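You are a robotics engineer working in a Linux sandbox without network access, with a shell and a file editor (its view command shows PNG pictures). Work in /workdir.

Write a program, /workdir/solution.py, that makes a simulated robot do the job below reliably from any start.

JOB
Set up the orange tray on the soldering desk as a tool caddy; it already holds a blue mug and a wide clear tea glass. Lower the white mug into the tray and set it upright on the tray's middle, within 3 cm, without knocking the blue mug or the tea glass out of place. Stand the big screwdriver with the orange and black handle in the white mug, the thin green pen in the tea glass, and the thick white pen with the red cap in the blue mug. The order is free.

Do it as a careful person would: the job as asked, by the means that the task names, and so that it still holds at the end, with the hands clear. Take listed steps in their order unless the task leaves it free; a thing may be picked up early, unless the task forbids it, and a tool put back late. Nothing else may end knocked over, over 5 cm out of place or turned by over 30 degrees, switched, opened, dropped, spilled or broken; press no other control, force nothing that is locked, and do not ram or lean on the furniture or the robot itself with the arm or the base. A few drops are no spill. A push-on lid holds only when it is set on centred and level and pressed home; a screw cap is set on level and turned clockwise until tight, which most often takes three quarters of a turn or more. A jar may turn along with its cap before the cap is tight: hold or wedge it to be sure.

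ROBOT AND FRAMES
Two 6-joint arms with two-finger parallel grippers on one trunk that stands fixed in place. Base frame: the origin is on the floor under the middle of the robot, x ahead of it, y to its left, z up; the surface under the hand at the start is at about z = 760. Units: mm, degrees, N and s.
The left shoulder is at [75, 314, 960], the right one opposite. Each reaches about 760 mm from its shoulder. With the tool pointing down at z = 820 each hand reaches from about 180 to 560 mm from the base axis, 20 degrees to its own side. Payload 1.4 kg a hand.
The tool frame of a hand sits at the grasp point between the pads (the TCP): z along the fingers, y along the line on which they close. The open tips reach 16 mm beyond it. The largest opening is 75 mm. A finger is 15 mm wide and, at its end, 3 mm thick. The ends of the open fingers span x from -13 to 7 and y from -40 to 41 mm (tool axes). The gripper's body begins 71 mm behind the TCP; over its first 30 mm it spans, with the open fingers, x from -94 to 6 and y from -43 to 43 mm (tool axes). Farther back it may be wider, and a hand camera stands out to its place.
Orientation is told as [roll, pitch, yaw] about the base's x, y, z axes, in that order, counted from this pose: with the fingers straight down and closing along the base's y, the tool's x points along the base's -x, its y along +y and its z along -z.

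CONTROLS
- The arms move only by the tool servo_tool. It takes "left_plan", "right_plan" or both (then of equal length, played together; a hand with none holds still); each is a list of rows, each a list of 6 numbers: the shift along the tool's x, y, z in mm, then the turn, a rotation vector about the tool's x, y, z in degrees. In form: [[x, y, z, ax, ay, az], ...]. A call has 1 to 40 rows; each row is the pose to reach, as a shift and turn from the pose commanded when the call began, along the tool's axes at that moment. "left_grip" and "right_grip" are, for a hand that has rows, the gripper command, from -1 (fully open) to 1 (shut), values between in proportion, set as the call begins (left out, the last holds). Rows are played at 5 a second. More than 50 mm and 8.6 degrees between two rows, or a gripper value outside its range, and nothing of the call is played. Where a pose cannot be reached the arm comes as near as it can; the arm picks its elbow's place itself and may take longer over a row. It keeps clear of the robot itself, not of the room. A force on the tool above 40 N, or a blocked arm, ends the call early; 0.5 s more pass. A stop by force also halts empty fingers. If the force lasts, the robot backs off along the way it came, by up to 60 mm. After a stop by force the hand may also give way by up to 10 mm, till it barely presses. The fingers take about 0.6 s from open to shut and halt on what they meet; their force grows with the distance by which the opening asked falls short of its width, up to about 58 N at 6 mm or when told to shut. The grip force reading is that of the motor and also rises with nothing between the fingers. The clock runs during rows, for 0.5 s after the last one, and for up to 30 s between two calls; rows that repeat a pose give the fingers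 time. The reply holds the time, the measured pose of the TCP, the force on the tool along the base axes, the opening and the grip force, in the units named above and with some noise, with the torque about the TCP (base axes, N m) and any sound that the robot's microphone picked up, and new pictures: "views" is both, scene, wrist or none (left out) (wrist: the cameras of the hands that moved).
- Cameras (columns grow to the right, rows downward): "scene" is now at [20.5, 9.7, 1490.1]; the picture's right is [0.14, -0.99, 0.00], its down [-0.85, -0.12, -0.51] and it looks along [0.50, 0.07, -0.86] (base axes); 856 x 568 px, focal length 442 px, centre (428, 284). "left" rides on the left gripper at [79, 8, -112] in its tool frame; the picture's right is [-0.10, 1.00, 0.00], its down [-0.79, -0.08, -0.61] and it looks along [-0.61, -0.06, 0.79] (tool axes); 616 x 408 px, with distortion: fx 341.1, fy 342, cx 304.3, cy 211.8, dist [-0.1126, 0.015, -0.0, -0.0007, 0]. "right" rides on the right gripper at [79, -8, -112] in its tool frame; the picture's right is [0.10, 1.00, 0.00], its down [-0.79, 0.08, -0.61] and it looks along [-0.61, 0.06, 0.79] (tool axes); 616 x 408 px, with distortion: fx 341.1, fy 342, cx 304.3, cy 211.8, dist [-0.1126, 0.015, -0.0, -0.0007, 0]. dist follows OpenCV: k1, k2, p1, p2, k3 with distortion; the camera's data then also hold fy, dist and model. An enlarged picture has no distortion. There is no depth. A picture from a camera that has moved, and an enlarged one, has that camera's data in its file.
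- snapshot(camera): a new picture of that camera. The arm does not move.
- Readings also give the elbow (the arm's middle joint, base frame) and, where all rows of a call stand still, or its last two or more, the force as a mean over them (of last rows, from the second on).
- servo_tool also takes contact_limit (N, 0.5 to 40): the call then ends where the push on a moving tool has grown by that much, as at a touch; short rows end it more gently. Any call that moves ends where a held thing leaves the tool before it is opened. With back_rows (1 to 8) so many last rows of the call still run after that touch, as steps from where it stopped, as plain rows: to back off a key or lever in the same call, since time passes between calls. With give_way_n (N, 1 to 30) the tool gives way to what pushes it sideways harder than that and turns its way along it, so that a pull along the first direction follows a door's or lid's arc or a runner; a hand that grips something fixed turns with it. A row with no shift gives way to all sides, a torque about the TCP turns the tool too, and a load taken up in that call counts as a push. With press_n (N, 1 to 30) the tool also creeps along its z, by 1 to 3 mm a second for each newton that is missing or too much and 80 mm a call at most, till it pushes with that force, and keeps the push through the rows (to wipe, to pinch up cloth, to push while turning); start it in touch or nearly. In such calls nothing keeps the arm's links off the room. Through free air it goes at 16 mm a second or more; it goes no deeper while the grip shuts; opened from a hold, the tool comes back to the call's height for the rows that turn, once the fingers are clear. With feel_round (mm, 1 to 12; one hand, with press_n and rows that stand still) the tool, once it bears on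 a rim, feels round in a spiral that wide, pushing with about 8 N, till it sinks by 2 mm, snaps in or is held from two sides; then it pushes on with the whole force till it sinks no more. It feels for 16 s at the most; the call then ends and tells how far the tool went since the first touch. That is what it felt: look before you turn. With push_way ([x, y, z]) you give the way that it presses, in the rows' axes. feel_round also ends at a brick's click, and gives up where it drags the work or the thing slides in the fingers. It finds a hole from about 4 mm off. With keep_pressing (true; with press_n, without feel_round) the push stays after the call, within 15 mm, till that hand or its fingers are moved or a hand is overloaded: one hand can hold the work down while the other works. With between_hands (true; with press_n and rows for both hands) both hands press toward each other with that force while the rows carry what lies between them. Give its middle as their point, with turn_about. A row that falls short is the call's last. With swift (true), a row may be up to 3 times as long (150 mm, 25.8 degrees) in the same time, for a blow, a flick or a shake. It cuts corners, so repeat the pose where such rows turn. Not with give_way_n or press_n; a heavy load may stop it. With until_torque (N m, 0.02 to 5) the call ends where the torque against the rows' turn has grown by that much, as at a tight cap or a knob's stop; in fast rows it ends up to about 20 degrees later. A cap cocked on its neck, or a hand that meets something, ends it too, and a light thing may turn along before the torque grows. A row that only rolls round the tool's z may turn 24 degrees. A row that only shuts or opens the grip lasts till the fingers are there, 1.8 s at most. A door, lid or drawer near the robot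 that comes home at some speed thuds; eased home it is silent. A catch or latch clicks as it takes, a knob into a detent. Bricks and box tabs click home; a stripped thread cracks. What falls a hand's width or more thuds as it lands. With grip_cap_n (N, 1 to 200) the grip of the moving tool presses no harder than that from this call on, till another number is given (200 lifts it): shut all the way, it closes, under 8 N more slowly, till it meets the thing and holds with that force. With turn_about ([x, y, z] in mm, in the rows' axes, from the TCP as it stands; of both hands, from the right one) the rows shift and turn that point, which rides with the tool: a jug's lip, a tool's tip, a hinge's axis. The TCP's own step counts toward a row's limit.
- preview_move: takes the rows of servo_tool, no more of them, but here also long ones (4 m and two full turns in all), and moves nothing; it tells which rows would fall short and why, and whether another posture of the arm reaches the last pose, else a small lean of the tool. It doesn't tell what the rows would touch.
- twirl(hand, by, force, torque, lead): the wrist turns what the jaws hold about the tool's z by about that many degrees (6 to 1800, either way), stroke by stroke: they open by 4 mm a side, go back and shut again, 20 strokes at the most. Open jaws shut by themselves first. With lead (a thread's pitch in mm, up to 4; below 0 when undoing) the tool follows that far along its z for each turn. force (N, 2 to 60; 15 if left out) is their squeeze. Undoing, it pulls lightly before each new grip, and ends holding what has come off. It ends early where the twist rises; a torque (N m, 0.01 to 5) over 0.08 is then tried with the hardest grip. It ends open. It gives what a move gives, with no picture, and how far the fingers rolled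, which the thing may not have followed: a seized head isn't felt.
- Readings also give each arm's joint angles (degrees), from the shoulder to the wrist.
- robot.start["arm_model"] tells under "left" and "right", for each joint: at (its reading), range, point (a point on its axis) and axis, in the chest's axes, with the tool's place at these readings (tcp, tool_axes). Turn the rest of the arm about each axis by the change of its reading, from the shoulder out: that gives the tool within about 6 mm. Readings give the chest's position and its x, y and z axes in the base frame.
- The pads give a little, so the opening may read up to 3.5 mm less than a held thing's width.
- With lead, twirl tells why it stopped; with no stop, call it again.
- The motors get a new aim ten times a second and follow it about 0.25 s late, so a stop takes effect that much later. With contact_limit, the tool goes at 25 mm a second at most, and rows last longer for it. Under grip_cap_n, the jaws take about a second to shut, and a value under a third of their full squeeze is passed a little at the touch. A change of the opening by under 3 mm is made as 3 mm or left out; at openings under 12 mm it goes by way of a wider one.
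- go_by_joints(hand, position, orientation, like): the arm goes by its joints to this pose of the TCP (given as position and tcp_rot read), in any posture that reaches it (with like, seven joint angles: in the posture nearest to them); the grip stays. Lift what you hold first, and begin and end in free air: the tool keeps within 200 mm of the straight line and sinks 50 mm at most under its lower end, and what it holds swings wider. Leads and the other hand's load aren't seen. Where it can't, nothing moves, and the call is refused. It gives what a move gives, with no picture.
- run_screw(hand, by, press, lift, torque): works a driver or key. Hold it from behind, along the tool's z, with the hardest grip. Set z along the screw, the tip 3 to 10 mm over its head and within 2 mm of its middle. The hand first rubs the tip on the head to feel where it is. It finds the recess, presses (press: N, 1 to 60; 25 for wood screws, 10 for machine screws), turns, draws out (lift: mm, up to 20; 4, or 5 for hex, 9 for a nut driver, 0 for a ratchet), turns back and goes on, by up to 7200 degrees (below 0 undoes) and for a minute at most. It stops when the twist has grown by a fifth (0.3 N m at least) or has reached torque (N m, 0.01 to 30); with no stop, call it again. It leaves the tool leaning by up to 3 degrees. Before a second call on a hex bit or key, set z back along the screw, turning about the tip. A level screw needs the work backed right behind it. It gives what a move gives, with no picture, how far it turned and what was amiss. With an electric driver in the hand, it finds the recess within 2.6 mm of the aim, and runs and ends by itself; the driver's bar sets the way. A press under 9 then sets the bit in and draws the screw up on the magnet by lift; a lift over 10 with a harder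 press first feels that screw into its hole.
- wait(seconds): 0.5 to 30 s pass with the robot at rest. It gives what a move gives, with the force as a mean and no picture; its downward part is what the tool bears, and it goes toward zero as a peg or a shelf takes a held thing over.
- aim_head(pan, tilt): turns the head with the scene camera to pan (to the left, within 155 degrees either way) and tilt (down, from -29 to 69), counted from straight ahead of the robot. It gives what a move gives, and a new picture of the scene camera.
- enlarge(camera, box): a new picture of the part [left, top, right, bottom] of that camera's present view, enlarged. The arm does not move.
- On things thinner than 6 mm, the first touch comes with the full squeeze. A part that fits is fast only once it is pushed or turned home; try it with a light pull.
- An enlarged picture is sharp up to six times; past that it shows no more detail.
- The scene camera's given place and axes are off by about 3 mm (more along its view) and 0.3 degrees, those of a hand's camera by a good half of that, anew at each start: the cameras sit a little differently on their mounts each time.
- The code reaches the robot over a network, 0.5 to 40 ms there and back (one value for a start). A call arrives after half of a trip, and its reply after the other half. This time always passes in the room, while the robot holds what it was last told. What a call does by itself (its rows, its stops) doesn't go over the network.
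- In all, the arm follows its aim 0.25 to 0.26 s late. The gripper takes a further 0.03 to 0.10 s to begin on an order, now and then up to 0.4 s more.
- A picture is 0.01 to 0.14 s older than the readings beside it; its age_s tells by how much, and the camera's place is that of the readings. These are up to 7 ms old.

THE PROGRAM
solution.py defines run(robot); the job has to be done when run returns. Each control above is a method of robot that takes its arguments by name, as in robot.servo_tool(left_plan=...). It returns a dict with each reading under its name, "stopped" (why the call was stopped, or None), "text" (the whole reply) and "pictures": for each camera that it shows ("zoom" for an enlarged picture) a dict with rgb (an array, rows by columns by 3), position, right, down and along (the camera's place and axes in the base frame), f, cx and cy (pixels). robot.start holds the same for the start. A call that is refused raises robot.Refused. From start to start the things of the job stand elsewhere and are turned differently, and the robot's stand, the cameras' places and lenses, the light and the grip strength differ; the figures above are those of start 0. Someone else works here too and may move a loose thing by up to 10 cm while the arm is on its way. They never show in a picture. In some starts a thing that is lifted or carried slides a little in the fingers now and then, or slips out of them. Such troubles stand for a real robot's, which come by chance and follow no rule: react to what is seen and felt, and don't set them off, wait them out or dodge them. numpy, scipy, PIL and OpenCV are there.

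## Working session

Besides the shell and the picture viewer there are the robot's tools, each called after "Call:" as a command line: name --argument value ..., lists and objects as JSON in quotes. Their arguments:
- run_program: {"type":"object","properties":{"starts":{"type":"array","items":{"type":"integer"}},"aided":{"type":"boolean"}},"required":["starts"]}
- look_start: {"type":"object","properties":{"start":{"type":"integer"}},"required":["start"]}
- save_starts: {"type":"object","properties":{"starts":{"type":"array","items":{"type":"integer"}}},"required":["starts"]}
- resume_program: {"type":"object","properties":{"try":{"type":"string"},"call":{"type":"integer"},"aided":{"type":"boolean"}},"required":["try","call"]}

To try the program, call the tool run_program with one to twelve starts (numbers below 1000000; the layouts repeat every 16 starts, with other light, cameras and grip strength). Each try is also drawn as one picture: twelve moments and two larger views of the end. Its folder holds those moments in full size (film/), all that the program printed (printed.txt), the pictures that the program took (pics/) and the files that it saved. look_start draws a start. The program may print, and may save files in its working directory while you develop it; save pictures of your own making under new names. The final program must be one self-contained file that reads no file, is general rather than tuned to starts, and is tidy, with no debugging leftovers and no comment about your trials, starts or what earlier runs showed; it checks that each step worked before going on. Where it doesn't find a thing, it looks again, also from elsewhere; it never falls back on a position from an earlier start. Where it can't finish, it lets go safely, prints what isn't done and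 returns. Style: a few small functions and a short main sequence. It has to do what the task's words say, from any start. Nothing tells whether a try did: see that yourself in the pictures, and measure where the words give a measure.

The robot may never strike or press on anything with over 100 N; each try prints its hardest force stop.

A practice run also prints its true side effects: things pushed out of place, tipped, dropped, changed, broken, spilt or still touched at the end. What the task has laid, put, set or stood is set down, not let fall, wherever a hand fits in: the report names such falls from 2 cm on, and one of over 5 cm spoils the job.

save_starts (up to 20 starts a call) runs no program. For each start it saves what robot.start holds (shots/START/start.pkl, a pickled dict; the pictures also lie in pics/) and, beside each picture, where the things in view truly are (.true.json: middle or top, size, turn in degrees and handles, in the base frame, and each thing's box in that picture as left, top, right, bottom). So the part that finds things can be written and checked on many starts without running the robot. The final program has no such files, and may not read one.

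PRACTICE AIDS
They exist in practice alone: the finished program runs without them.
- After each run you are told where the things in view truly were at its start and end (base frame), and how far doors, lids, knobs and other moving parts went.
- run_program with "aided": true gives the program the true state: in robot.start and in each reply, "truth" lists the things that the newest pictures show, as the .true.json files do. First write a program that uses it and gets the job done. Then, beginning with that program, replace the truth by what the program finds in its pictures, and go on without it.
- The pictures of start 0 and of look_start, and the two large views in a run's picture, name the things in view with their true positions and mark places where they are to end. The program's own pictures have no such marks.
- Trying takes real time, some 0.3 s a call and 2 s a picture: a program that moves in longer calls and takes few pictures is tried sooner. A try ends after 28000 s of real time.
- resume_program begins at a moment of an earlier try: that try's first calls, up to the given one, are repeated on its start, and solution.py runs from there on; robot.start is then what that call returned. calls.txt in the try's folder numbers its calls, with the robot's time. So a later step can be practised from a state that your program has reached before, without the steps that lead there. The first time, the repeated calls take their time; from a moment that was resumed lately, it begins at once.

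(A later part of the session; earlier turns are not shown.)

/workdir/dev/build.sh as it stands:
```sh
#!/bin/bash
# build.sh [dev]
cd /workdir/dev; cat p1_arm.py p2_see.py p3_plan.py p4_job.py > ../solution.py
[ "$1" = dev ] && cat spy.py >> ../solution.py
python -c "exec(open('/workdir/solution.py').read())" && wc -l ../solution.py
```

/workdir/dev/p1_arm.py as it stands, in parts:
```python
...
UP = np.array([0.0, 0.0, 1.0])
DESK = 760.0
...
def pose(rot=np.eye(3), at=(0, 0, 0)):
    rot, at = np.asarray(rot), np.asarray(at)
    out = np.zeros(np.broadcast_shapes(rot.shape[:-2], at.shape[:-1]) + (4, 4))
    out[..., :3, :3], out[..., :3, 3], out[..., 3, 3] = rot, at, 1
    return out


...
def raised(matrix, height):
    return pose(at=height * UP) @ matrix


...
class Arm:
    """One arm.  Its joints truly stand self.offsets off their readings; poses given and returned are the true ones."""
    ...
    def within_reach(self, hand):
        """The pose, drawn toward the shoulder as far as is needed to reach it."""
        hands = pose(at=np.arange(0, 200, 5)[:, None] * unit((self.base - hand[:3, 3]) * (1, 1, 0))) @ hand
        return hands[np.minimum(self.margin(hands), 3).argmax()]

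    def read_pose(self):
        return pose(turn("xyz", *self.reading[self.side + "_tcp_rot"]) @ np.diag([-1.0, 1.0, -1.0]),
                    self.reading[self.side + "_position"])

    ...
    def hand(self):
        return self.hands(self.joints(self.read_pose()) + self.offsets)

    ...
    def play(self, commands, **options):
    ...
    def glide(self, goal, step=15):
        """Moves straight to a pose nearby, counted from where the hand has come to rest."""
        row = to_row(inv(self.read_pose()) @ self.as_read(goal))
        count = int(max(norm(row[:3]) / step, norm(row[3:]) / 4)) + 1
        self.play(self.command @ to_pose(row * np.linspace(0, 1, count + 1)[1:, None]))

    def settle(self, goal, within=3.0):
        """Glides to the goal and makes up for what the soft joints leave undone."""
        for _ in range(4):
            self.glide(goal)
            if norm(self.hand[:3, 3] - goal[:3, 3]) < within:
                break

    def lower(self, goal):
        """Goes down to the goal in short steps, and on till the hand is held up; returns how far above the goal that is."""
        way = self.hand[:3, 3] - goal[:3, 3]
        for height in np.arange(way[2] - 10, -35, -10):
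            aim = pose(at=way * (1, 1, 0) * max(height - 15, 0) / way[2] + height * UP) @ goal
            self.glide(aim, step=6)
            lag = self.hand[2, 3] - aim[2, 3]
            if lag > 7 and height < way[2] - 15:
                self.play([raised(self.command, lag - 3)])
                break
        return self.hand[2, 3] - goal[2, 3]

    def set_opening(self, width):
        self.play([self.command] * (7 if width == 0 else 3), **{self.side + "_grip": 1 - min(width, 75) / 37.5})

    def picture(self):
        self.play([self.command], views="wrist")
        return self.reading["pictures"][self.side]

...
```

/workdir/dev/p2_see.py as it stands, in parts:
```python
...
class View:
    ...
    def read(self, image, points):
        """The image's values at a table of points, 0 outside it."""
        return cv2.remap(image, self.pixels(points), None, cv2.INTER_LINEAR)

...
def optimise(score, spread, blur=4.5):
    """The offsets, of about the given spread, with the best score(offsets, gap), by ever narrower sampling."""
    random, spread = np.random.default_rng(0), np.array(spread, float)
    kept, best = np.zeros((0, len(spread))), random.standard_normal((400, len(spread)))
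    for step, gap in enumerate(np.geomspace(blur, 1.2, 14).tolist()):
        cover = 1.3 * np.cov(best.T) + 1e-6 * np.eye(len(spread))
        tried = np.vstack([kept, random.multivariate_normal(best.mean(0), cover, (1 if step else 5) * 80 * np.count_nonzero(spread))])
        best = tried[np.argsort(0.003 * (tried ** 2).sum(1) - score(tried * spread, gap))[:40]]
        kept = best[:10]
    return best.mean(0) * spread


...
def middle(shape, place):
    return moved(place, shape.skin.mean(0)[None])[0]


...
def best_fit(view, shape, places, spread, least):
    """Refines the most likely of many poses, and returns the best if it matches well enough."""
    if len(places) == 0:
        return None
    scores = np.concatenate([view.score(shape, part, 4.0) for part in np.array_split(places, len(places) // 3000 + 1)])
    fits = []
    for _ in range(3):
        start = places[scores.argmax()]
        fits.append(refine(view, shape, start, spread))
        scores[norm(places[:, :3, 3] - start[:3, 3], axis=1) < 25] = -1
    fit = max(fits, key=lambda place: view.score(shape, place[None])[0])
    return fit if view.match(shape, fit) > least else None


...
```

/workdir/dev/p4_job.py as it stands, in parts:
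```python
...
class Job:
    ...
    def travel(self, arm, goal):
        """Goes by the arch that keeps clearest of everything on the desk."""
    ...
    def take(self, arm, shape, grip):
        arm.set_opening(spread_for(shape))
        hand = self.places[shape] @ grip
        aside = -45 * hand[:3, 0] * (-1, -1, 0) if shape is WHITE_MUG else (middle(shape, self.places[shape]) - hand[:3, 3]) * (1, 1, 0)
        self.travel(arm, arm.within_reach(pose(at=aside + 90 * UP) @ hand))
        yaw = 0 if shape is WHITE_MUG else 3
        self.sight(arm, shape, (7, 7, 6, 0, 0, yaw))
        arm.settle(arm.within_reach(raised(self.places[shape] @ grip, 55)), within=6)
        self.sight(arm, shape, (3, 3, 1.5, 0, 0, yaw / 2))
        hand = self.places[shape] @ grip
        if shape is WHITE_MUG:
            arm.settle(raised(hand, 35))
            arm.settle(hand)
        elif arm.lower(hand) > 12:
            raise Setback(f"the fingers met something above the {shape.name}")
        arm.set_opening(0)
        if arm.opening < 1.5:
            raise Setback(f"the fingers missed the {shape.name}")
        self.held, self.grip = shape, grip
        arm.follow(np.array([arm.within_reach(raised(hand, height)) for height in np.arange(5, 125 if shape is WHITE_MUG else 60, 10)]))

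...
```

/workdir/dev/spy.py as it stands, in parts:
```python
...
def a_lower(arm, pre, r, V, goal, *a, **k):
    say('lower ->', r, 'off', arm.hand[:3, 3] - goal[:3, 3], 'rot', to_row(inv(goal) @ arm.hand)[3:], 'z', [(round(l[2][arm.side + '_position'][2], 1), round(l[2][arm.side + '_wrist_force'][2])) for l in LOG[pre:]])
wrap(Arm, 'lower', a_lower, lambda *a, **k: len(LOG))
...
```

Call:
run_program --starts '[1]' --aided true

```text
start 1: the program ran to its end; ended at 55 s after 39 calls; force stops 0; side effects: mug is still touched; picture: runs/007_start1/film.png
truly, at the start (base frame, mm): mug middle [467.0, 335.0, 807.0], turned 0.0 degrees; dispatch tray top [545.0, 1.0, 763.0], turned -90.0 degrees; pen middle [456.0, -200.0, 765.0], turned 147.0 degrees; tea glass middle [554.0, -98.0, 809.0], turned -90.0 degrees; cross screwdriver middle [638.0, -306.0, 775.0], turned -74.0 degrees; flux pen middle [459.0, -358.0, 767.0], turned -64.0 degrees; mug middle [563.0, 98.0, 810.0], turned 0.0 degrees; cracked ballast board middle [500.0, -550.0, 772.0], turned -90.0 degrees; solder spool reel middle [695.0, 225.0, 800.0], turned to 0.0 degrees (shut 0.0, open 360.0); brass wool pot middle [695.0, 350.0, 769.0], turned -90.0 degrees; solder spool middle [695.0, 235.0, 790.0], turned -90.0 degrees; dispatch tray middle [545.0, 1.0, 790.0], turned -90.0 degrees; flat rechargeable cell middle [690.0, -530.0, 785.0], turned -90.0 degrees; desk spares drawer middle [538.0, -600.0, 659.0], slid to 0.0 (shut 0.0, open 312.0); white projector lens shutter middle [792.0, -446.0, 815.0], slid to 0.0 (shut 0.0, open 66.0); pry stick middle [794.0, 146.0, 763.0], turned -75.0 degrees
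truly, at the end (base frame, mm): mug middle [549.0, -5.0, 891.0], turned 1.0 degrees; dispatch tray top [545.0, 1.0, 763.0], turned -90.0 degrees; pen middle [456.0, -200.0, 765.0], turned 147.0 degrees; tea glass middle [554.0, -98.0, 809.0], turned -90.0 degrees; cross screwdriver middle [638.0, -306.0, 775.0], turned -74.0 degrees; flux pen middle [459.0, -358.0, 767.0], turned -64.0 degrees; mug middle [563.0, 98.0, 810.0], turned 0.0 degrees; dispatch tray middle [545.0, 1.0, 790.0], turned -90.0 degrees; air conditioner remote battery lid middle [716.0, 0.0, 793.0], turned to -0.0 degrees (shut 0.0, open 105.0); air conditioner remote down button middle [781.0, 0.0, 787.0], slid to -0.0 (shut 0.0, open 3.0); air conditioner remote middle [775.0, 0.0, 772.0], turned -90.0 degrees; air conditioner remote up button middle [808.0, 0.0, 787.0], slid to -0.0 (shut 0.0, open 3.0); solder spool reel middle [695.0, 225.0, 800.0], turned to 0.0 degrees (shut 0.0, open 360.0); cracked ballast board middle [500.0, -550.0, 772.0], turned -90.0 degrees; solder spool middle [695.0, 235.0, 790.0], turned -90.0 degrees; air conditioner remote power button middle [835.0, 0.0, 787.0], slid to -0.0 (shut 0.0, open 3.0)
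truly, parts that move: solder spool reel turns from 0 (shut) to 360 (open) degrees: 0 at the start, 0 to 0 on the way, 0 at the end; desk spares drawer slides from 0 (shut) to 312 (open) mm: 0 at the start, 0 to 0 on the way, 0 at the end; white projector lens shutter slides from 0 (shut) to 66 (open) mm: 0 at the start, 0 to 0 on the way, 0 at the end; air conditioner remote battery lid turns from 0 (shut) to 105 (open) degrees: -0 at the start, -0 to -0 on the way, -0 at the end; air conditioner remote down button slides from 0 (shut) to 3 (open) mm: -0 at the start, -0 to -0 on the way, -0 at the end; air conditioner remote up button slides from 0 (shut) to 3 (open) mm: -0 at the start, -0 to -0 on the way, -0 at the end; shutter key fob down button slides from 0 (shut) to 3 (open) mm: -0 at the start, -0 to -0 on the way, -0 at the end; air conditioner remote power button slides from 0 (shut) to 3 (open) mm: -0 at the start, -0 to -0 on the way, -0 at the end
[8 t12] survey  orange tray [543.  -2. 775.] 0 m0.35 | tea glass [ 554. -102.  809.] 0 m0.93 | blue mug [547.  97. 810.] 0 m0.67 | white mug [450. 336. 810.] 4 m0.62 | white pen [ 460. -369.  768.] -64 m0.72 | green pen [ 457. -209.  765.] -32 m0.83 | screwdriver [ 632. -285.  772.] 106 m0.53
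[10 t21] calibrate left [ 0.8  2.8 -3.7  2.5 -0.3 -3.1] err [ 4.5  0.7 -3.9]
[10 t21]    matches ['0.51', '0.60', '0.34']
[10 t21] TAKE white mug joints [ 13.5  16.3 121.   26.3 -37.   64. ] grip [-32.  -18.5  85. ] [ 32. -56. -77.]
[11 t23] opening 30 -> 30.3 0.0
[13 t27] sight white mug  hand moved [-10.2  -2.   -6.7] turn [ 0.  0. -0.] m0.31 off [ 1.1  1.  -0.1  0.9 -0.4 -2.8]
[15 t29] settle 2 [ 0.  -0.  -1.6]
[16 t30] sight white mug  hand moved [ 2.4 -2.7  2.2] turn [ 0.  0. -0.] m0.41 off [ 0.5  1.1 -0.7  1.  -0.2 -3.4]
[17 t31] settle 1 [-0.2 -0.8  2. ]
[18 t32] settle 1 [ 0.5  0.2 -0.6]
[19 t34] opening 0 -> 6.1 53.5
[23 t42] hold white mug  in hand [-0.7 -0.8  1.2  1.4 -1.7 -0.5] hand moved [ 0.7  2.4 -4.7] ['0.32', '0.91'] w 6.0 mid [527.9   4.6 923.8]
[23 t42]       truth [539.0, 6.0, 926.0]
[27 t45] settle 4 [ 0.4 -0.3 -2. ]
[29 t46] hold white mug  in hand [ 2.9 -1.3  0.9 -1.2 -2.3 -0.1] hand moved [ 3.3  0.1 -8.1] ['0.34', '0.49'] w 6.0 mid [540.   -3.  908.7]
[29 t46]       truth [549.0, -2.0, 921.0]
[33 t50] settle 4 [ 0.4 -0.7 -4.2]
[39 t55] lower -> 67.59151498719712 off [ 1.2 -1.6 67.6] rot [-0.1 -0.5  0.2] z [(962.9, -1), (958.4, -2), (949.0, 0), (938.8, -6), (937.2, 0), (939.4, -6)]
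Traceback (most recent call last):
  File "solution.py", line 845, in run
    try: _run(Spy(robot))
         ~~~~^^^^^^^^^^^^
  File "solution.py", line 751, in run
    job.set_mug()
    ~~~~~~~~~~~^^
  File "solution.py", line 728, in set_mug
    self.put(self.left, goals)
    ~~~~~~~~^^^^^^^^^^^^^^^^^^
  File "solution.py", line 708, in put
    raise Setback(f"the {shape.name} was held up {height:.0f} mm too high")
<run_path>.Setback: the white mug was held up 68 mm too high
[39 t55] cpu 4
```

View /workdir/runs/007_start1/sheet0.jpg

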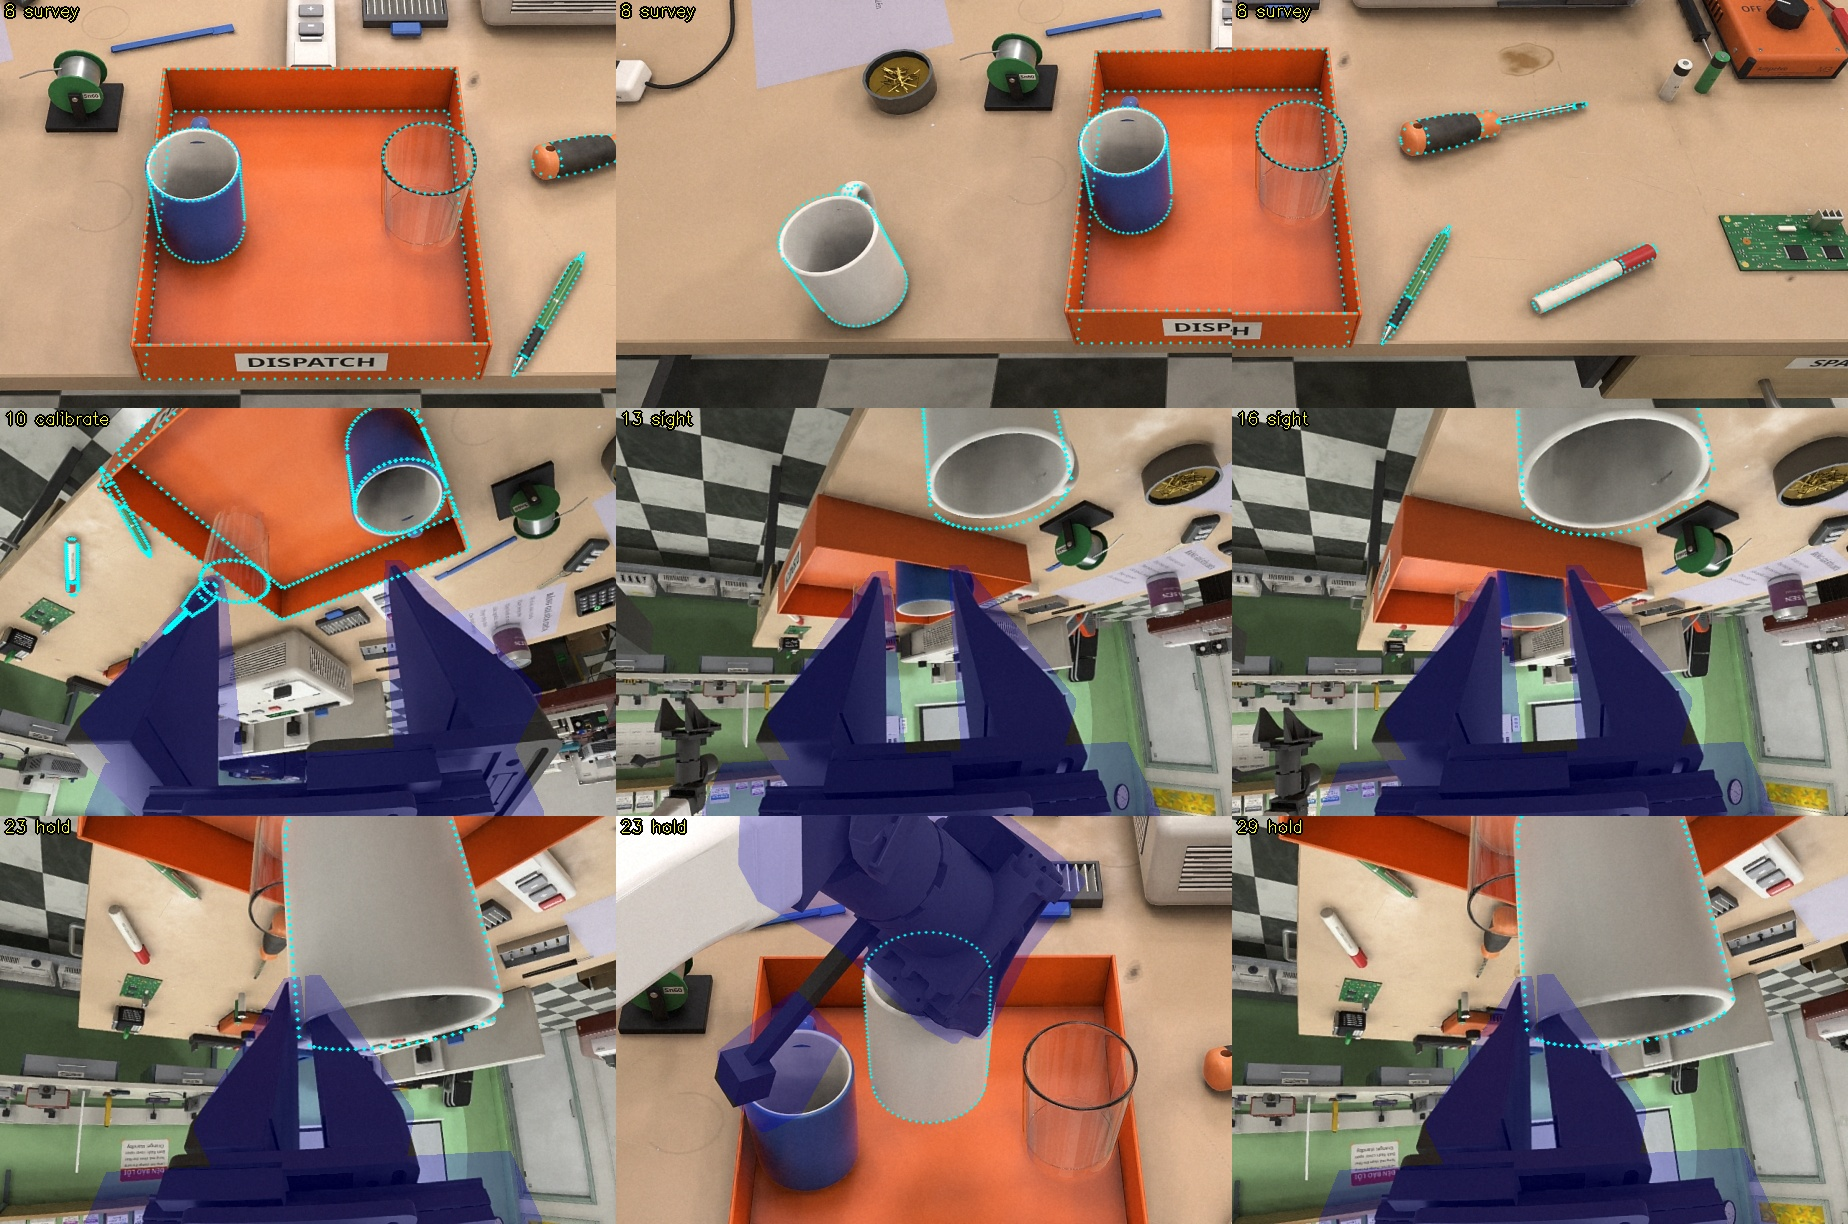

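```bash
cd /workdir/dev; python - <<'E'
import pickle,numpy as np
LOG,C=pickle.load(open('../runs/007_start1/log.pkl','rb'))
for i,(k,a,r) in enumerate(LOG[21:],22):
    if k=='servo_tool': print(i,len(a['left_plan']),np.round(a['left_plan'][-1],1),r['left_position'],r['left_tcp_rot'],r['left_wrist_force'],r['left_joint angles'])
print(LOG[-1][2]['text'][:900]); print(LOG[-1][2].keys())
E
```

```text
22 1 [ 0.  0.  0. -0.  0.  0.] [498.3, -21.5, 975.9] [1.7, -38.1, -55.8] [-5.7, 4.8, -4.3] [34.1, 38.2, 0.0, 59.7, 45.5, 78.4, -17.3]
24 1 [-6.   1.2 10.4 -2.5 -1.4  1.4] [507.3, -30.4, 975.1] [5.1, -39.9, -57.3] [-2.8, 2.8, -3.0] [35.1, 38.7, 0.0, 60.1, 41.9, 80.9, -17.1]
25 1 [ 3.3 -1.2  1.9 -0.   0.5  0.3] [504.5, -29.6, 967.2] [5.0, -38.8, -57.4] [-9.8, 8.5, -6.4] [35.2, 39.0, 0.0, 60.9, 42.0, 81.1, -17.3]
26 1 [-3.4  1.2 -2.6 -0.2 -0.6  0.1] [505.5, -30.2, 968.4] [5.2, -39.1, -57.7] [-5.0, 3.9, -5.0] [35.2, 39.0, 0.0, 60.8, 41.7, 81.0, -17.5]
27 1 [-1.8  0.6 -2.4 -0.2 -0.3 -0.1] [506.2, -30.2, 969.4] [5.3, -39.2, -57.6] [3.6, -2.0, -1.6] [35.2, 38.9, 0.0, 60.7, 41.7, 81.2, -17.3]
28 1 [ 0. -0.  0.  0. -0.  0.] [506.2, -30.2, 969.2] [5.3, -39.2, -57.6] [1.3, -1.5, -1.8] [35.2, 38.9, 0.0, 60.7, 41.7, 81.2, -17.3]
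30 1 [ -6.8  -0.9 -10.6   1.3   2.1   0.1] [504.6, -29.6, 990.7] [4.9, -38.3, -57.7] [-8.3, 7.5, -6.7] [35.2, 40.5, 0.0, 52.7, 49.1, 81.0, -17.7]
31 1 [ 5.6 -1.5  7.   0.9  1.2 -0. ] [503.0, -30.6, 978.4] [3.6, -36.4, -57.5] [-10.9, 8.3, -7.0] [35.2, 42.8, 0.0, 50.8, 51.0, 80.4, -18.0]
32 1 [-1.9  1.2 -2.5 -0.3 -0.7  0. ] [505.2, -30.9, 978.5] [3.8, -36.9, -57.5] [9.7, -7.5, 0.7] [35.1, 42.7, 0.0, 51.2, 50.2, 80.4, -18.0]
33 1 [-0.8 -0.5 -3.4 -0.1 -0.2  0. ] [504.4, -30.9, 977.5] [3.7, -36.7, -57.5] [6.6, -4.5, -0.9] [35.2, 42.7, 0.0, 51.3, 50.2, 80.4, -18.0]
34 2 [ 5.6 -0.3  8.2 -0.2 -0.4  0. ] [503.2, -30.1, 962.9] [3.6, -36.2, -57.6] [4.4, -3.1, -1.2] [35.2, 42.2, 0.0, 55.1, 47.4, 80.4, -18.1]
35 1 [ 1.4  0.7  5.6 -0.4 -0.9 -0.1] [505.3, -31.2, 958.4] [4.1, -37.2, -57.7] [4.7, -2.7, -2.3] [35.2, 41.4, 0.0, 58.0, 44.2, 80.5, -18.0]
36 2 [ 6.2 -0.6  8.9  0.1  0.1 -0.1] [505.9, -31.9, 949.0] [4.2, -37.4, -57.7] [12.0, -8.7, 0.1] [35.2, 41.3, 0.0, 60.5, 41.7, 80.5, -18.0]
37 2 [ 6.9 -0.5  9.   0.2  0.3 -0.1] [505.4, -31.3, 938.8] [4.0, -37.1, -57.6] [-7.9, 5.4, -6.4] [35.2, 41.4, 0.0, 62.5, 39.9, 80.5, -18.0]
38 2 [ 5.9 -0.2  9.6  0.   0.  -0. ] [508.0, -34.0, 937.2] [4.4, -38.0, -57.9] [2.8, -1.7, -0.5] [35.2, 41.4, 0.0, 63.3, 38.1, 80.5, -17.9]
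39 1 [-4.3  0.6 -4.9 -0.  -0.  -0. ] [506.9, -33.0, 939.4] [4.2, -37.6, -57.8] [-7.7, 5.7, -5.9] [35.2, 41.4, 0.0, 62.5, 39.3, 80.5, -17.9]
t: 54.8
left_position: [506.9, -33.0, 939.4]
left_tcp_rot: [4.2, -37.6, -57.8]
left_wrist_force: [-7.7, 5.7, -5.9]
left_torque: [-0.11, 0.05, -0.03]
left_width: 6.0
left_grasp_force: 54.3
left_joint angles: [35.2, 41.4, 0.0, 62.5, 39.3, 80.5, -17.9]
left_elbow: [219.0, 188.1, 1158.0]
right_position: [200.9, -560.1, 963.3]
right_tcp_rot: [-0.2, -0.4, -50.1]
right_wrist_force: [-0.2, 0.2, 0.9]
right_torque: [-0.02, 0.03, -0.03]
right_width: 75.0
right_grasp_force: 0.0
right_joint angles: [-60.1, 14.3, 0.0, 92.2, 73.1, 90.1, -9.9]
right_elbow: [103.2, -373.9, 1216.1]
left joints allow a turn about the tool's z of: [100.0, -140.0]
chest position: [-0.1, -0.1, 959.8]
chest axes: [[1.0, 0.0, 0.0], [0.0, 1.0, 0.0], [0.0, 0.0, 1.0]]
head pan, tilt: [0.0, 54.9]
dict_keys(['stopped', 'text', 't', 'left_position', 'left_tcp_rot', 'left_wrist_force', 'left_torque', 'left_width', 'left_grasp_force', 'left_joint angles', 'left_elbow', 'right_position', 'right_tcp_rot', 'right_wrist_force', 'right_torque', 'right_width', 'right_grasp_force', 'right_joint angles', 'right_elbow', "left joints allow a turn about the tool's z of", 'chest position', 'chest axes', 'head pan, tilt', 'truth'])
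```

```bash
cd /workdir/dev; python - <<'E'
s=open('p1_arm.py').read()
i=s.index("    def lower(self"); j=s.index("    def set_opening")
s=s[:i]+'''    def lower(self, goal):
        """Goes down to the goal in stages and on till it touches; returns how far above the goal that is."""
        way = self.hand[:3, 3] - goal[:3, 3]
        for height in np.linspace(way[2], 14, int(way[2] / 30) + 2)[1:]:
            aim = pose(at=way * (1, 1, 0) * (height - 14) / way[2] + height * UP) @ goal
            self.glide(aim, step=8)
            if self.hand[2, 3] - aim[2, 3] > 18:
                return self.hand[2, 3] - goal[2, 3]
        self.play([self.command] * 12, press_n=2, push_way=(-self.command[2, :3]).tolist())
        self.command = self.read_pose()
        return self.hand[2, 3] - goal[2, 3]

'''+s[j:]
s=s.replace("within=3.0):","within=4.0):").replace("for _ in range(4):\n            self.glide","for _ in range(3):\n            self.glide")
open('p1_arm.py','w').write(s)
s=open('p4_job.py').read()
i=s.index("        aside = "); j=s.index("        yaw = 0")
s=s[:i]+'''        centre = middle(shape, self.places[shape])
        self.travel(arm, arm.within_reach(pose(hand[:3, :3], centre) @ pose(at=(15, 0, DESK - centre[2] - 95))))
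'''+s[j:]
s=s.replace("arm.within_reach(raised(self.places[shape] @ grip, 55))","arm.within_reach(self.places[shape] @ grip @ pose(at=-55 * UP))")
open('p4_job.py','w').write(s)
s=open('p2_see.py').read()
s=s.replace("np.geomspace(blur, 1.2, 14)","np.geomspace(blur, 1.2, 18)").replace("(1 if step else 5) * 80 *","(1 if step else 4) * 130 *").replace("[:40]]","[:15 * np.count_nonzero(spread)]]")
open('p2_see.py','w').write(s)
s=open('spy.py').read()
s=s.replace("for l in LOG[pre:]])","for l in LOG[pre:]], LOG[-1][2]['text'].split('head pan')[1].split('truth')[0][:300].strip(), LOG[-1][2]['text'].split('t: ')[0][:200])")
open('spy.py','w').write(s)
E
./build.sh dev
```

```text
851 ../solution.py
```

Call:
run_program --starts '[1]' --aided true

```text
start 1: the program ran to its end; ended at 40 s after 21 calls; force stops 0; side effects: mug broken; mug was dropped, not set down; picture: runs/008_start1/film.png
truly, at the start (base frame, mm): mug middle [467.0, 335.0, 807.0], turned 0.0 degrees; dispatch tray top [545.0, 1.0, 763.0], turned -90.0 degrees; pen middle [456.0, -200.0, 765.0], turned 147.0 degrees; tea glass middle [554.0, -98.0, 809.0], turned -90.0 degrees; cross screwdriver middle [638.0, -306.0, 775.0], turned -74.0 degrees; flux pen middle [459.0, -358.0, 767.0], turned -64.0 degrees; mug middle [563.0, 98.0, 810.0], turned 0.0 degrees; cracked ballast board middle [500.0, -550.0, 772.0], turned -90.0 degrees; solder spool reel middle [695.0, 225.0, 800.0], turned to 0.0 degrees (shut 0.0, open 360.0); brass wool pot middle [695.0, 350.0, 769.0], turned -90.0 degrees; solder spool middle [695.0, 235.0, 790.0], turned -90.0 degrees; dispatch tray middle [545.0, 1.0, 790.0], turned -90.0 degrees; flat rechargeable cell middle [690.0, -530.0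, 785.0], turned -90.0 degrees; desk spares drawer middle [538.0, -600.0, 659.0], slid to 0.0 (shut 0.0, open 312.0); white projector lens shutter middle [792.0, -446.0, 815.0], slid to 0.0 (shut 0.0, open 66.0); pry stick middle [794.0, 146.0, 763.0], turned -75.0 degrees
truly, at the end (base frame, mm): mug middle [7357.0, -80508.0, -60026.0], turned 174.0 degrees; dispatch tray top [545.0, 1.0, 763.0], turned -90.0 degrees; pen middle [456.0, -200.0, 765.0], turned 147.0 degrees; tea glass middle [554.0, -98.0, 809.0], turned -90.0 degrees; cross screwdriver middle [638.0, -306.0, 775.0], turned -74.0 degrees; flux pen middle [459.0, -358.0, 767.0], turned -64.0 degrees; mug middle [563.0, 98.0, 810.0], turned 0.0 degrees; solder spool reel middle [695.0, 225.0, 800.0], turned to 0.0 degrees (shut 0.0, open 360.0); brass wool pot middle [695.0, 350.0, 769.0], turned -90.0 degrees; solder spool middle [695.0, 235.0, 790.0], turned -90.0 degrees; dispatch tray middle [545.0, 1.0, 790.0], turned -90.0 degrees; cracked ballast board middle [500.0, -550.0, 772.0], turned -90.0 degrees; new lamp module middle [500.0, -700.0, 790.0], turned -90.0 degrees; pry stick middle [794.0, 146.0, 763.0], turned -75.0 degrees; air conditioner remote battery lid middle [716.0, 0.0, 793.0], turned to -0.0 degrees (shut 0.0, open 105.0)
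truly, parts that move: solder spool reel turns from 0 (shut) to 360 (open) degrees: 0 at the start, 0 to 0 on the way, 0 at the end; desk spares drawer slides from 0 (shut) to 312 (open) mm: 0 at the start, 0 to 0 on the way, 0 at the end; white projector lens shutter slides from 0 (shut) to 66 (open) mm: 0 at the start, 0 to 0 on the way, 0 at the end; air conditioner remote battery lid turns from 0 (shut) to 105 (open) degrees: -0 at the start, -0 to -0 on the way, -0 at the end; air conditioner remote down button slides from 0 (shut) to 3 (open) mm: -0 at the start, -0 to -0 on the way, -0 at the end; air conditioner remote up button slides from 0 (shut) to 3 (open) mm: -0 at the start, -0 to -0 on the way, -0 at the end; soldering iron power switch turns from -7 (shut) to 7 (open) degrees: -7 at the start, -7 to -7 on the way, -7 at the end; shutter key fob down button slides from 0 (shut) to 3 (open) mm: -0 at the start, -0 to -0 on the way, -0 at the end
[8 t12] survey  orange tray [543.  -2. 775.] 0 m0.35 | tea glass [ 554. -102.  809.] 0 m0.93 | blue mug [548.  97. 810.] 0 m0.65 | white mug [450. 336. 810.] 0 m0.58 | white pen [ 461. -369.  768.] -65 m0.68 | green pen [ 459. -209.  765.] -32 m0.74 | screwdriver [ 631. -285.  772.] 106 m0.50
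[10 t21] calibrate left [ 1.   3.  -4.   2.7 -0.6 -2.7] err [ 5.3  1.6 -3.7]
[10 t21]    matches ['0.50', '0.57', '0.36']
[10 t21] TAKE white mug joints [ 14.2  17.9 118.5  30.7 -38.2  69.8] grip [-32.  -18.5  85. ] [ 32. -56. -77.]
[11 t24] opening 30 -> 30.3 0.0
[13 t29] sight white mug  hand moved [-8.7  8.5  4.8] turn [0. 0. 0.] m0.32 off [ 2.9  2.6 -4.5  5.2 -0.5 -0.2]
[14 t31] settle 1 [1.1 2.3 2.2]
[15 t31] sight white mug  hand moved [-9.9 -2.9 -0.5] turn [0. 0. 0.] m0.49 off [ 3.1  0.6 -1.9  4.7 -0.5 -0. ]
[17 t33] settle 2 [ 2.2 -0.2  1.5]
[19 t35] settle 2 [ 0.8  0.8 -0.8]
[20 t37] opening 0 -> 7.5 54.1
[21 t40] SOUND crash
[21 t40] STOPPED stopped in row 9 (left hand): the held thing left the tool; the commanded pose is now the measured one
Traceback (most recent call last):
  File "solution.py", line 845, in run
    try: _run(Spy(robot))
         ~~~~^^^^^^^^^^^^
  File "solution.py", line 751, in run
    job.set_mug()
    ~~~~~~~~~~~^^
  File "solution.py", line 727, in set_mug
    self.take(self.left, WHITE_MUG, grip)
    ~~~~~~~~~^^^^^^^^^^^^^^^^^^^^^^^^^^^^
  File "solution.py", line 796, in g
    r = f(self, *a, **k); ok = True
  File "solution.py", line 697, in take
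    arm.follow(np.array([arm.within_reach(raised(hand, height)) for height in np.arange(5, 125 if shape is WHITE_MUG else 60, 10)]))
    ~~~~~~~~~~^^^^^^^^^^^^^^^^^^^^^^^^^^^^^^^^^^^^^^^^^^^^^^^^^^^^^^^^^^^^^^^^^^^^^^^^^^^^^^^^^^^^^^^^^^^^^^^^^^^^^^^^^^^^^^^^^^^^^^
  File "solution.py", line 144, in follow
    self.play(self.as_read(hands))
    ~~~~~~~~~^^^^^^^^^^^^^^^^^^^^^
  File "solution.py", line 141, in play
    raise Setback(self.reading["stopped"] or "the arm fell short")
<run_path>.Setback: stopped in row 9 (left hand): the held thing left the tool; the commanded pose is now the measured one
[21 t40] cpu 4
```

View /workdir/runs/008_start1/film.png

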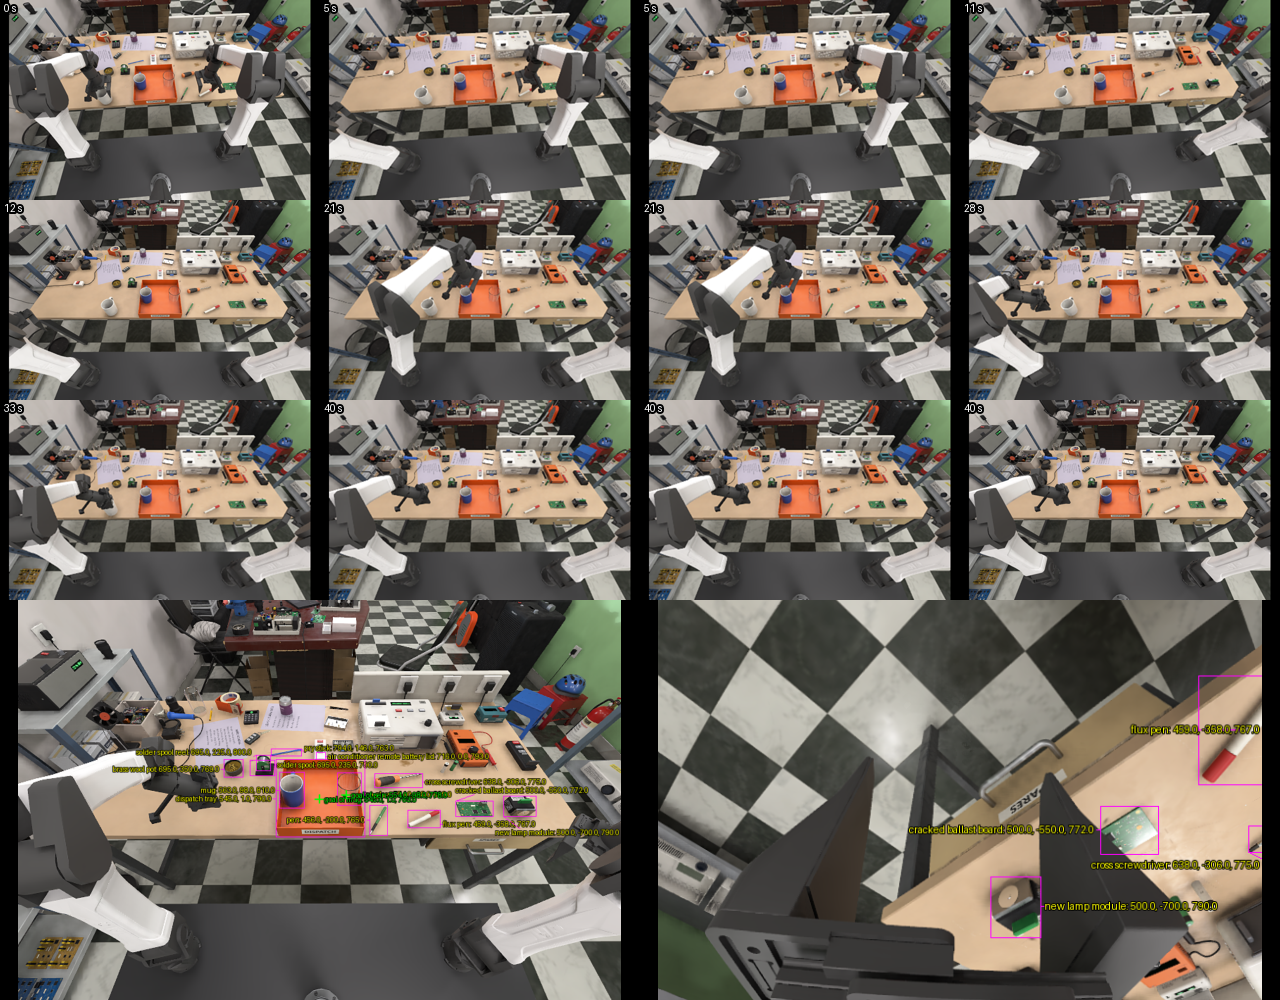

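```bash
cd /workdir/dev; ls ../runs/008_start1 ../runs/008_start1/film; python - <<'E'
import pickle,numpy as np
LOG,C=pickle.load(open('../runs/008_start1/log.pkl','rb'))
for i,(k,a,r) in enumerate(LOG[12:],13):
    if k=='servo_tool': print(i,len(a['left_plan']),np.round(a['left_plan'][0],1),np.round(a['left_plan'][-1],1),r['left_position'],r['left_tcp_rot'],r['left_wrist_force'],r['left_width'],r['left_grasp_force'])
print(LOG[-1][2]['text'][:600])
E
python -c "
import cv2; a=cv2.imread('/workdir/runs/008_start1/sheet0.jpg'); print(a.shape); cv2.imwrite('/workdir/pics/a.png',a[408:816,616:])"
```

```text
../runs/008_start1:
calls.txt
film
film.png
log.pkl
pics
printed.txt
sheet0.jpg
solution.py

../runs/008_start1/film:
00_0s.png
01_5s.png
02_5s.png
03_11s.png
04_12s.png
05_21s.png
06_21s.png
07_28s.png
08_33s.png
09_40s.png
10_40s.png
11_40s.png
13 1 [ 0.  0.  0.  0. -0. -0.] [ 0.  0.  0.  0. -0. -0.] [394.9, 419.5, 907.3] [3.4, -38.8, -65.1] [3.4, 0.8, 0.3] 30.3 0.2
14 7 [-7.  -5.4  9.5 -0.1 -0.2  0.1] [-49.3 -37.6  66.4  -0.6  -1.2   0.5] [399.8, 333.8, 887.0] [4.9, -40.6, -66.2] [4.5, 2.6, -0.4] 30.3 0.1
15 1 [-0.  0.  0. -0. -0. -0.] [-0.  0.  0. -0. -0. -0.] [399.8, 333.8, 887.0] [4.9, -40.6, -66.2] [1.5, 2.4, -1.0] 30.3 0.0
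16 3 [-8.4  2.4 10.8  0.1  0.1 -0.1] [-25.2   7.2  32.5   0.2   0.2  -0.2] [420.4, 299.5, 880.5] [4.7, -40.5, -66.2] [-4.0, 0.0, -0.7] 30.3 0.0
17 1 [ 0.8  4.8  1.4  0.   0.1 -0.2] [ 0.8  4.8  1.4  0.   0.1 -0.2] [427.1, 301.1, 880.8] [5.1, -40.5, -66.5] [-3.9, -0.5, 0.2] 30.3 0.0
18 3 [ 8.1 -1.6  8.7  0.1  0.1 -0.2] [24.4 -4.9 26.2  0.2  0.2 -0.5] [428.8, 302.4, 847.7] [5.5, -40.4, -66.5] [0.2, 0.7, 1.5] 30.3 0.4
19 1 [ 2.5 -4.7  1.3  0.6  0.1 -0.5] [ 2.5 -4.7  1.3  0.6  0.1 -0.5] [425.1, 302.0, 844.0] [4.5, -40.1, -65.8] [1.3, 0.2, 1.7] 30.3 0.3
20 7 [ 0.  0.  0. -0. -0. -0.] [ 0.  0.  0. -0. -0. -0.] [428.4, 302.9, 844.6] [5.7, -40.4, -66.7] [0.8, -0.2, 1.5] 7.5 54.1
21 12 [-6.2  4.2 -7.  -0.7 -0.5  0.8] [-76.4  10.8 -89.8  -0.7  -0.5   0.8] [422.7, 303.4, 914.3] [3.4, -39.7, -64.8] [-0.9, 0.1, 1.0] 0.0 38.5
t: 39.9
left_position: [422.7, 303.4, 914.3]
left_tcp_rot: [3.4, -39.7, -64.8]
left_wrist_force: [-0.9, 0.1, 1.0]
left_torque: [-0.01, -0.01, 0.0]
left_width: 0.0
left_grasp_force: 38.5
left_joint angles: [-11.3, 10.9, 0.0, 110.8, 42.9, 52.8, -69.7]
left_elbow: [129.1, 314.0, 1219.1]
right_position: [201.3, -560.3, 964.0]
right_tcp_rot: [-0.2, -0.5, -50.1]
right_wrist_force: [0.5, -0.3, 0.5]
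right_torque: [-0.01, 0.0, 0.02]
right_width: 75.0
right_grasp_force: 0.1
right_joint angles: [-60.0, 14.3, 0.0, 92.1, 73.1, 90.1, -9.9]
right_elbow: [103.3, -374.0, 1215.9]
left joints allow a turn about 
(816, 1848, 3)
```

View /workdir/pics/a.png

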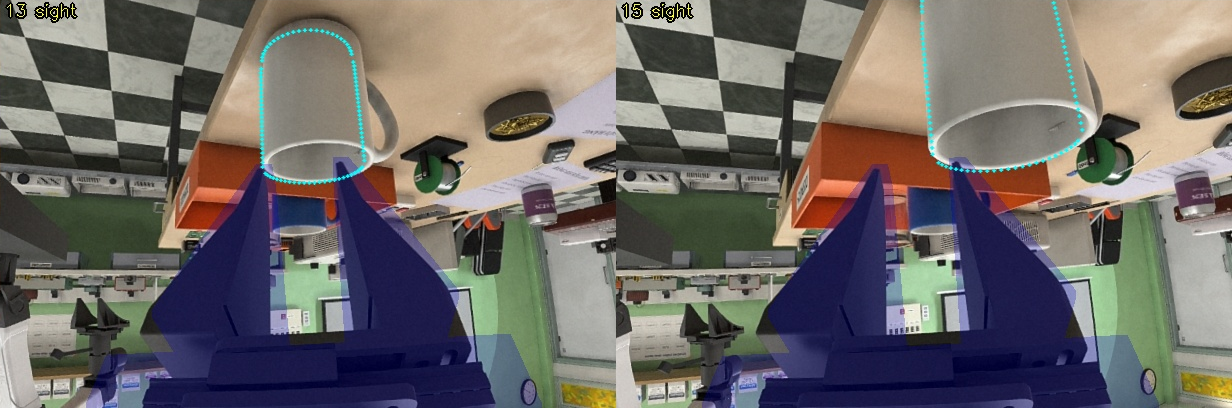

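```bash
cd /workdir/dev; cat > e5.py <<'E'

def run(robot):
    a = Arm(robot, 'left')
    def show(tag):
        r = a.reading
        m = [(t['centre'], t.get('size'), t.get('yaw')) for t in r.get('truth', []) if t['name'] == 'mug' and t['centre'][1] > 150]
        print(tag, r['t'], r['left_position'], r['left_width'], r['left_grasp_force'], r['left_wrist_force'], m)
    a.picture(); show('closed')
    robot.enlarge(camera='scene', box=[230, 230, 350, 310])
    for k in range(12):
        try:
            a.play([raised(a.command, 8)], views='wrist' if k % 2 else 'none'); show(k)
        except Setback as e:
            print(e); show(k); break
E
cat p1_arm.py e5.py > ../solution.py; python -c "exec(open('/workdir/solution.py').read())"; tail -3 ../runs/008_start1/calls.txt | cut -c1-200
```

```text
19 35.2 s servo_tool
20 37.3 s servo_tool
21 39.9 s servo_tool
```

Call:
resume_program --try "008_start1" --call 20 --aided true

```text
start 1: the program ran to its end; ended at 47 s after 14 calls; force stops 0; side effects: mug is still touched; picture: runs/009_start1/film.png
truly, at the start (base frame, mm): mug middle [467.0, 335.0, 807.0], turned 0.0 degrees; dispatch tray top [545.0, 1.0, 763.0], turned -90.0 degrees; pen middle [456.0, -200.0, 765.0], turned 147.0 degrees; tea glass middle [554.0, -98.0, 809.0], turned -90.0 degrees; cross screwdriver middle [638.0, -306.0, 775.0], turned -74.0 degrees; flux pen middle [459.0, -358.0, 767.0], turned -64.0 degrees; mug middle [563.0, 98.0, 810.0], turned 0.0 degrees; cracked ballast board middle [500.0, -550.0, 772.0], turned -90.0 degrees; solder spool reel middle [695.0, 225.0, 800.0], turned to 0.0 degrees (shut 0.0, open 360.0); brass wool pot middle [695.0, 350.0, 769.0], turned -90.0 degrees;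 solder spool middle [695.0, 235.0, 790.0], turned -90.0 degrees; dispatch tray middle [545.0, 1.0, 790.0], turned -90.0 degrees; flat rechargeable cell middle [690.0, -530.0, 785.0], turned -90.0 degrees; desk spares drawer middle [538.0, -600.0, 659.0], slid to 0.0 (shut 0.0, open 312.0); white projector lens shutter middle [792.0, -446.0, 815.0], slid to 0.0 (shut 0.0, open 66.0); pry stick middle [794.0, 146.0, 763.0], turned -75.0 degrees
truly, at the end (base frame, mm): mug middle [458.0, 308.0, 867.0], turned -17.0 degrees; dispatch tray top [545.0, 1.0, 763.0], turned -90.0 degrees; pen middle [456.0, -200.0, 765.0], turned 147.0 degrees; tea glass middle [554.0, -98.0, 809.0], turned -90.0 degrees; cross screwdriver middle [638.0, -306.0, 775.0], turned -74.0 degrees; flux pen middle [459.0, -358.0, 767.0], turned -64.0 degrees; mug middle [563.0, 98.0, 810.0], turned 0.0 degrees; solder spool reel middle [695.0, 225.0, 800.0], turned to 0.0 degrees (shut 0.0, open 360.0); brass wool pot middle [695.0, 350.0, 769.0], turned -90.0 degrees; solder spool middle [695.0, 235.0, 790.0], turned -90.0 degrees; cracked ballast board middle [500.0, -550.0, 772.0], turned -90.0 degrees; dispatch tray middle [545.0, 1.0, 790.0], turned -90.0 degrees; new lamp module middle [500.0, -700.0, 790.0], turned -90.0 degrees; pry stick middle [794.0, 146.0, 763.0], turned -75.0 degrees; air conditioner remote battery lid middle [716.0, 0.0, 793.0], turned to -0.0 degrees (shut 0.0, open 105.0)
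truly, parts that move: solder spool reel turns from 0 (shut) to 360 (open) degrees: 0 at the start, 0 to 0 on the way, 0 at the end; desk spares drawer slides from 0 (shut) to 312 (open) mm: 0 at the start, 0 to 0 on the way, 0 at the end; white projector lens shutter slides from 0 (shut) to 66 (open) mm: 0 at the start, 0 to 0 on the way, 0 at the end; air conditioner remote battery lid turns from 0 (shut) to 105 (open) degrees: -0 at the start, -0 to -0 on the way, -0 at the end; air conditioner remote down button slides from 0 (shut) to 3 (open) mm: -0 at the start, -0 to -0 on the way, -0 at the end; air conditioner remote up button slides from 0 (shut) to 3 (open) mm: -0 at the start, -0 to -0 on the way, -0 at the end; soldering iron power switch turns from -7 (shut) to 7 (open) degrees: -7 at the start, -7 to -7 on the way, -7 at the end; shutter key fob down button slides from 0 (shut) to 3 (open) mm: -0 at the start, -0 to -0 on the way, -0 at the end
closed 38.0 [428.4, 302.8, 844.5] 7.5 53.8 [0.4, 0.3, 2.2] [([474.0, 318.0, 808.0], [116.0, 78.0, 95.0], -13.0)]
0 38.8 [426.6, 302.7, 844.9] 7.5 53.8 [0.7, -0.4, -2.3] [([472.0, 317.0, 808.0], [116.0, 78.0, 95.0], -14.0)]
1 39.5 [419.3, 300.8, 847.2] 7.5 54.4 [-0.6, 0.3, -4.4] [([463.0, 315.0, 808.0], [116.0, 78.0, 95.0], -14.0)]
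2 40.2 [409.9, 299.1, 850.0] 7.5 54.0 [-0.3, -0.7, -6.5] [([451.0, 313.0, 809.0], [116.0, 78.0, 95.0], -13.0)]
3 41.0 [410.4, 299.8, 857.1] 7.5 54.2 [-1.3, 1.4, -6.2] [([451.0, 315.0, 816.0], [116.0, 78.0, 95.0], -13.0)]
4 41.7 [411.4, 300.3, 865.6] 7.5 54.0 [-0.5, 1.0, -4.9] [([452.0, 315.0, 825.0], [116.0, 78.0, 95.0], -13.0)]
5 42.4 [411.3, 300.8, 873.5] 12.4 3.1 [0.0, 0.0, -3.4] [([445.0, 304.0, 818.0], [116.0, 78.0, 95.0], -19.0)]
6 43.1 [411.1, 300.7, 881.1] 5.8 54.1 [-0.7, 0.5, -5.4] [([455.0, 308.0, 827.0], [116.0, 78.0, 95.0], -17.0)]
7 43.9 [411.9, 301.1, 889.3] 5.8 53.5 [-0.6, 0.3, -5.6] [([456.0, 308.0, 835.0], [116.0, 78.0, 95.0], -17.0)]
8 44.6 [412.4, 300.7, 896.8] 5.8 54.4 [-1.2, 0.1, -5.7] [([456.0, 308.0, 843.0], [116.0, 78.0, 95.0], -17.0)]
9 45.3 [412.8, 301.1, 905.5] 5.8 54.0 [0.4, 0.3, -6.3] [([456.0, 308.0, 852.0], [116.0, 78.0, 95.0], -17.0)]
10 46.0 [413.6, 301.1, 912.2] 5.8 54.2 [-0.1, -0.5, -5.0] [([457.0, 308.0, 858.0], [116.0, 78.0, 95.0], -17.0)]
11 46.8 [414.0, 301.0, 920.5] 5.8 54.1 [1.1, 1.1, -5.3] [([458.0, 308.0, 867.0], [116.0, 78.0, 95.0], -17.0)]
```

```bash
cd /workdir/dev; python - <<'E'
import pickle
LOG,C=pickle.load(open('../runs/008_start1/log.pkl','rb'))
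rows=LOG[20][1]['left_plan']
open('e5.py','w').write(f'''
ROWS={rows}
def run(robot):
    def show(tag, r):
        m = [(t['centre'], t.get('yaw'), {{k: v for k, v in t.items() if k not in ('centre', 'size', 'yaw', 'name', 'box')}}) for t in r.get('truth', []) if t['name'] == 'mug' and t['centre'][1] > 150]
        print(tag, r['t'], r['left_position'], r['left_width'], r['left_grasp_force'], r['left_wrist_force'], m, r['stopped'], r.get('sound'))
    show('a', robot.servo_tool(left_plan=ROWS[:7], views='wrist'))
    robot.enlarge(camera='scene', box=[230, 230, 350, 310])
    show('b', robot.servo_tool(left_plan=[[0]*6], views='wrist'))
''')
E
cat p1_arm.py e5.py > ../solution.py; python -c "exec(open('/workdir/solution.py').read())"; ls ../runs/009_start1/pics; python - <<'E'
import cv2,glob,numpy as np
f=sorted(glob.glob('/workdir/runs/009_start1/pics/*.png')); f=[x for x in f if 'left' in x or 'zoom' in x][-8:]
f=f[:6]; print(f)
ims=[cv2.resize(cv2.imread(x),(616,408)) for x in f]
cv2.imwrite('/workdir/pics/a.jpg',np.vstack([np.hstack(ims[:3]),np.hstack(ims[3:6])]))
E
```

```text
027_left.json
027_left.png
028_zoom.json
028_zoom.png
031_left.json
031_left.png
033_left.json
033_left.png
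035_left.json
035_left.png
037_left.json
037_left.png
040_left.json
040_left.png
042_left.json
042_left.png
['/workdir/runs/009_start1/pics/027_left.png', '/workdir/runs/009_start1/pics/028_zoom.png', '/workdir/runs/009_start1/pics/031_left.png', '/workdir/runs/009_start1/pics/033_left.png', '/workdir/runs/009_start1/pics/035_left.png', '/workdir/runs/009_start1/pics/037_left.png']
```

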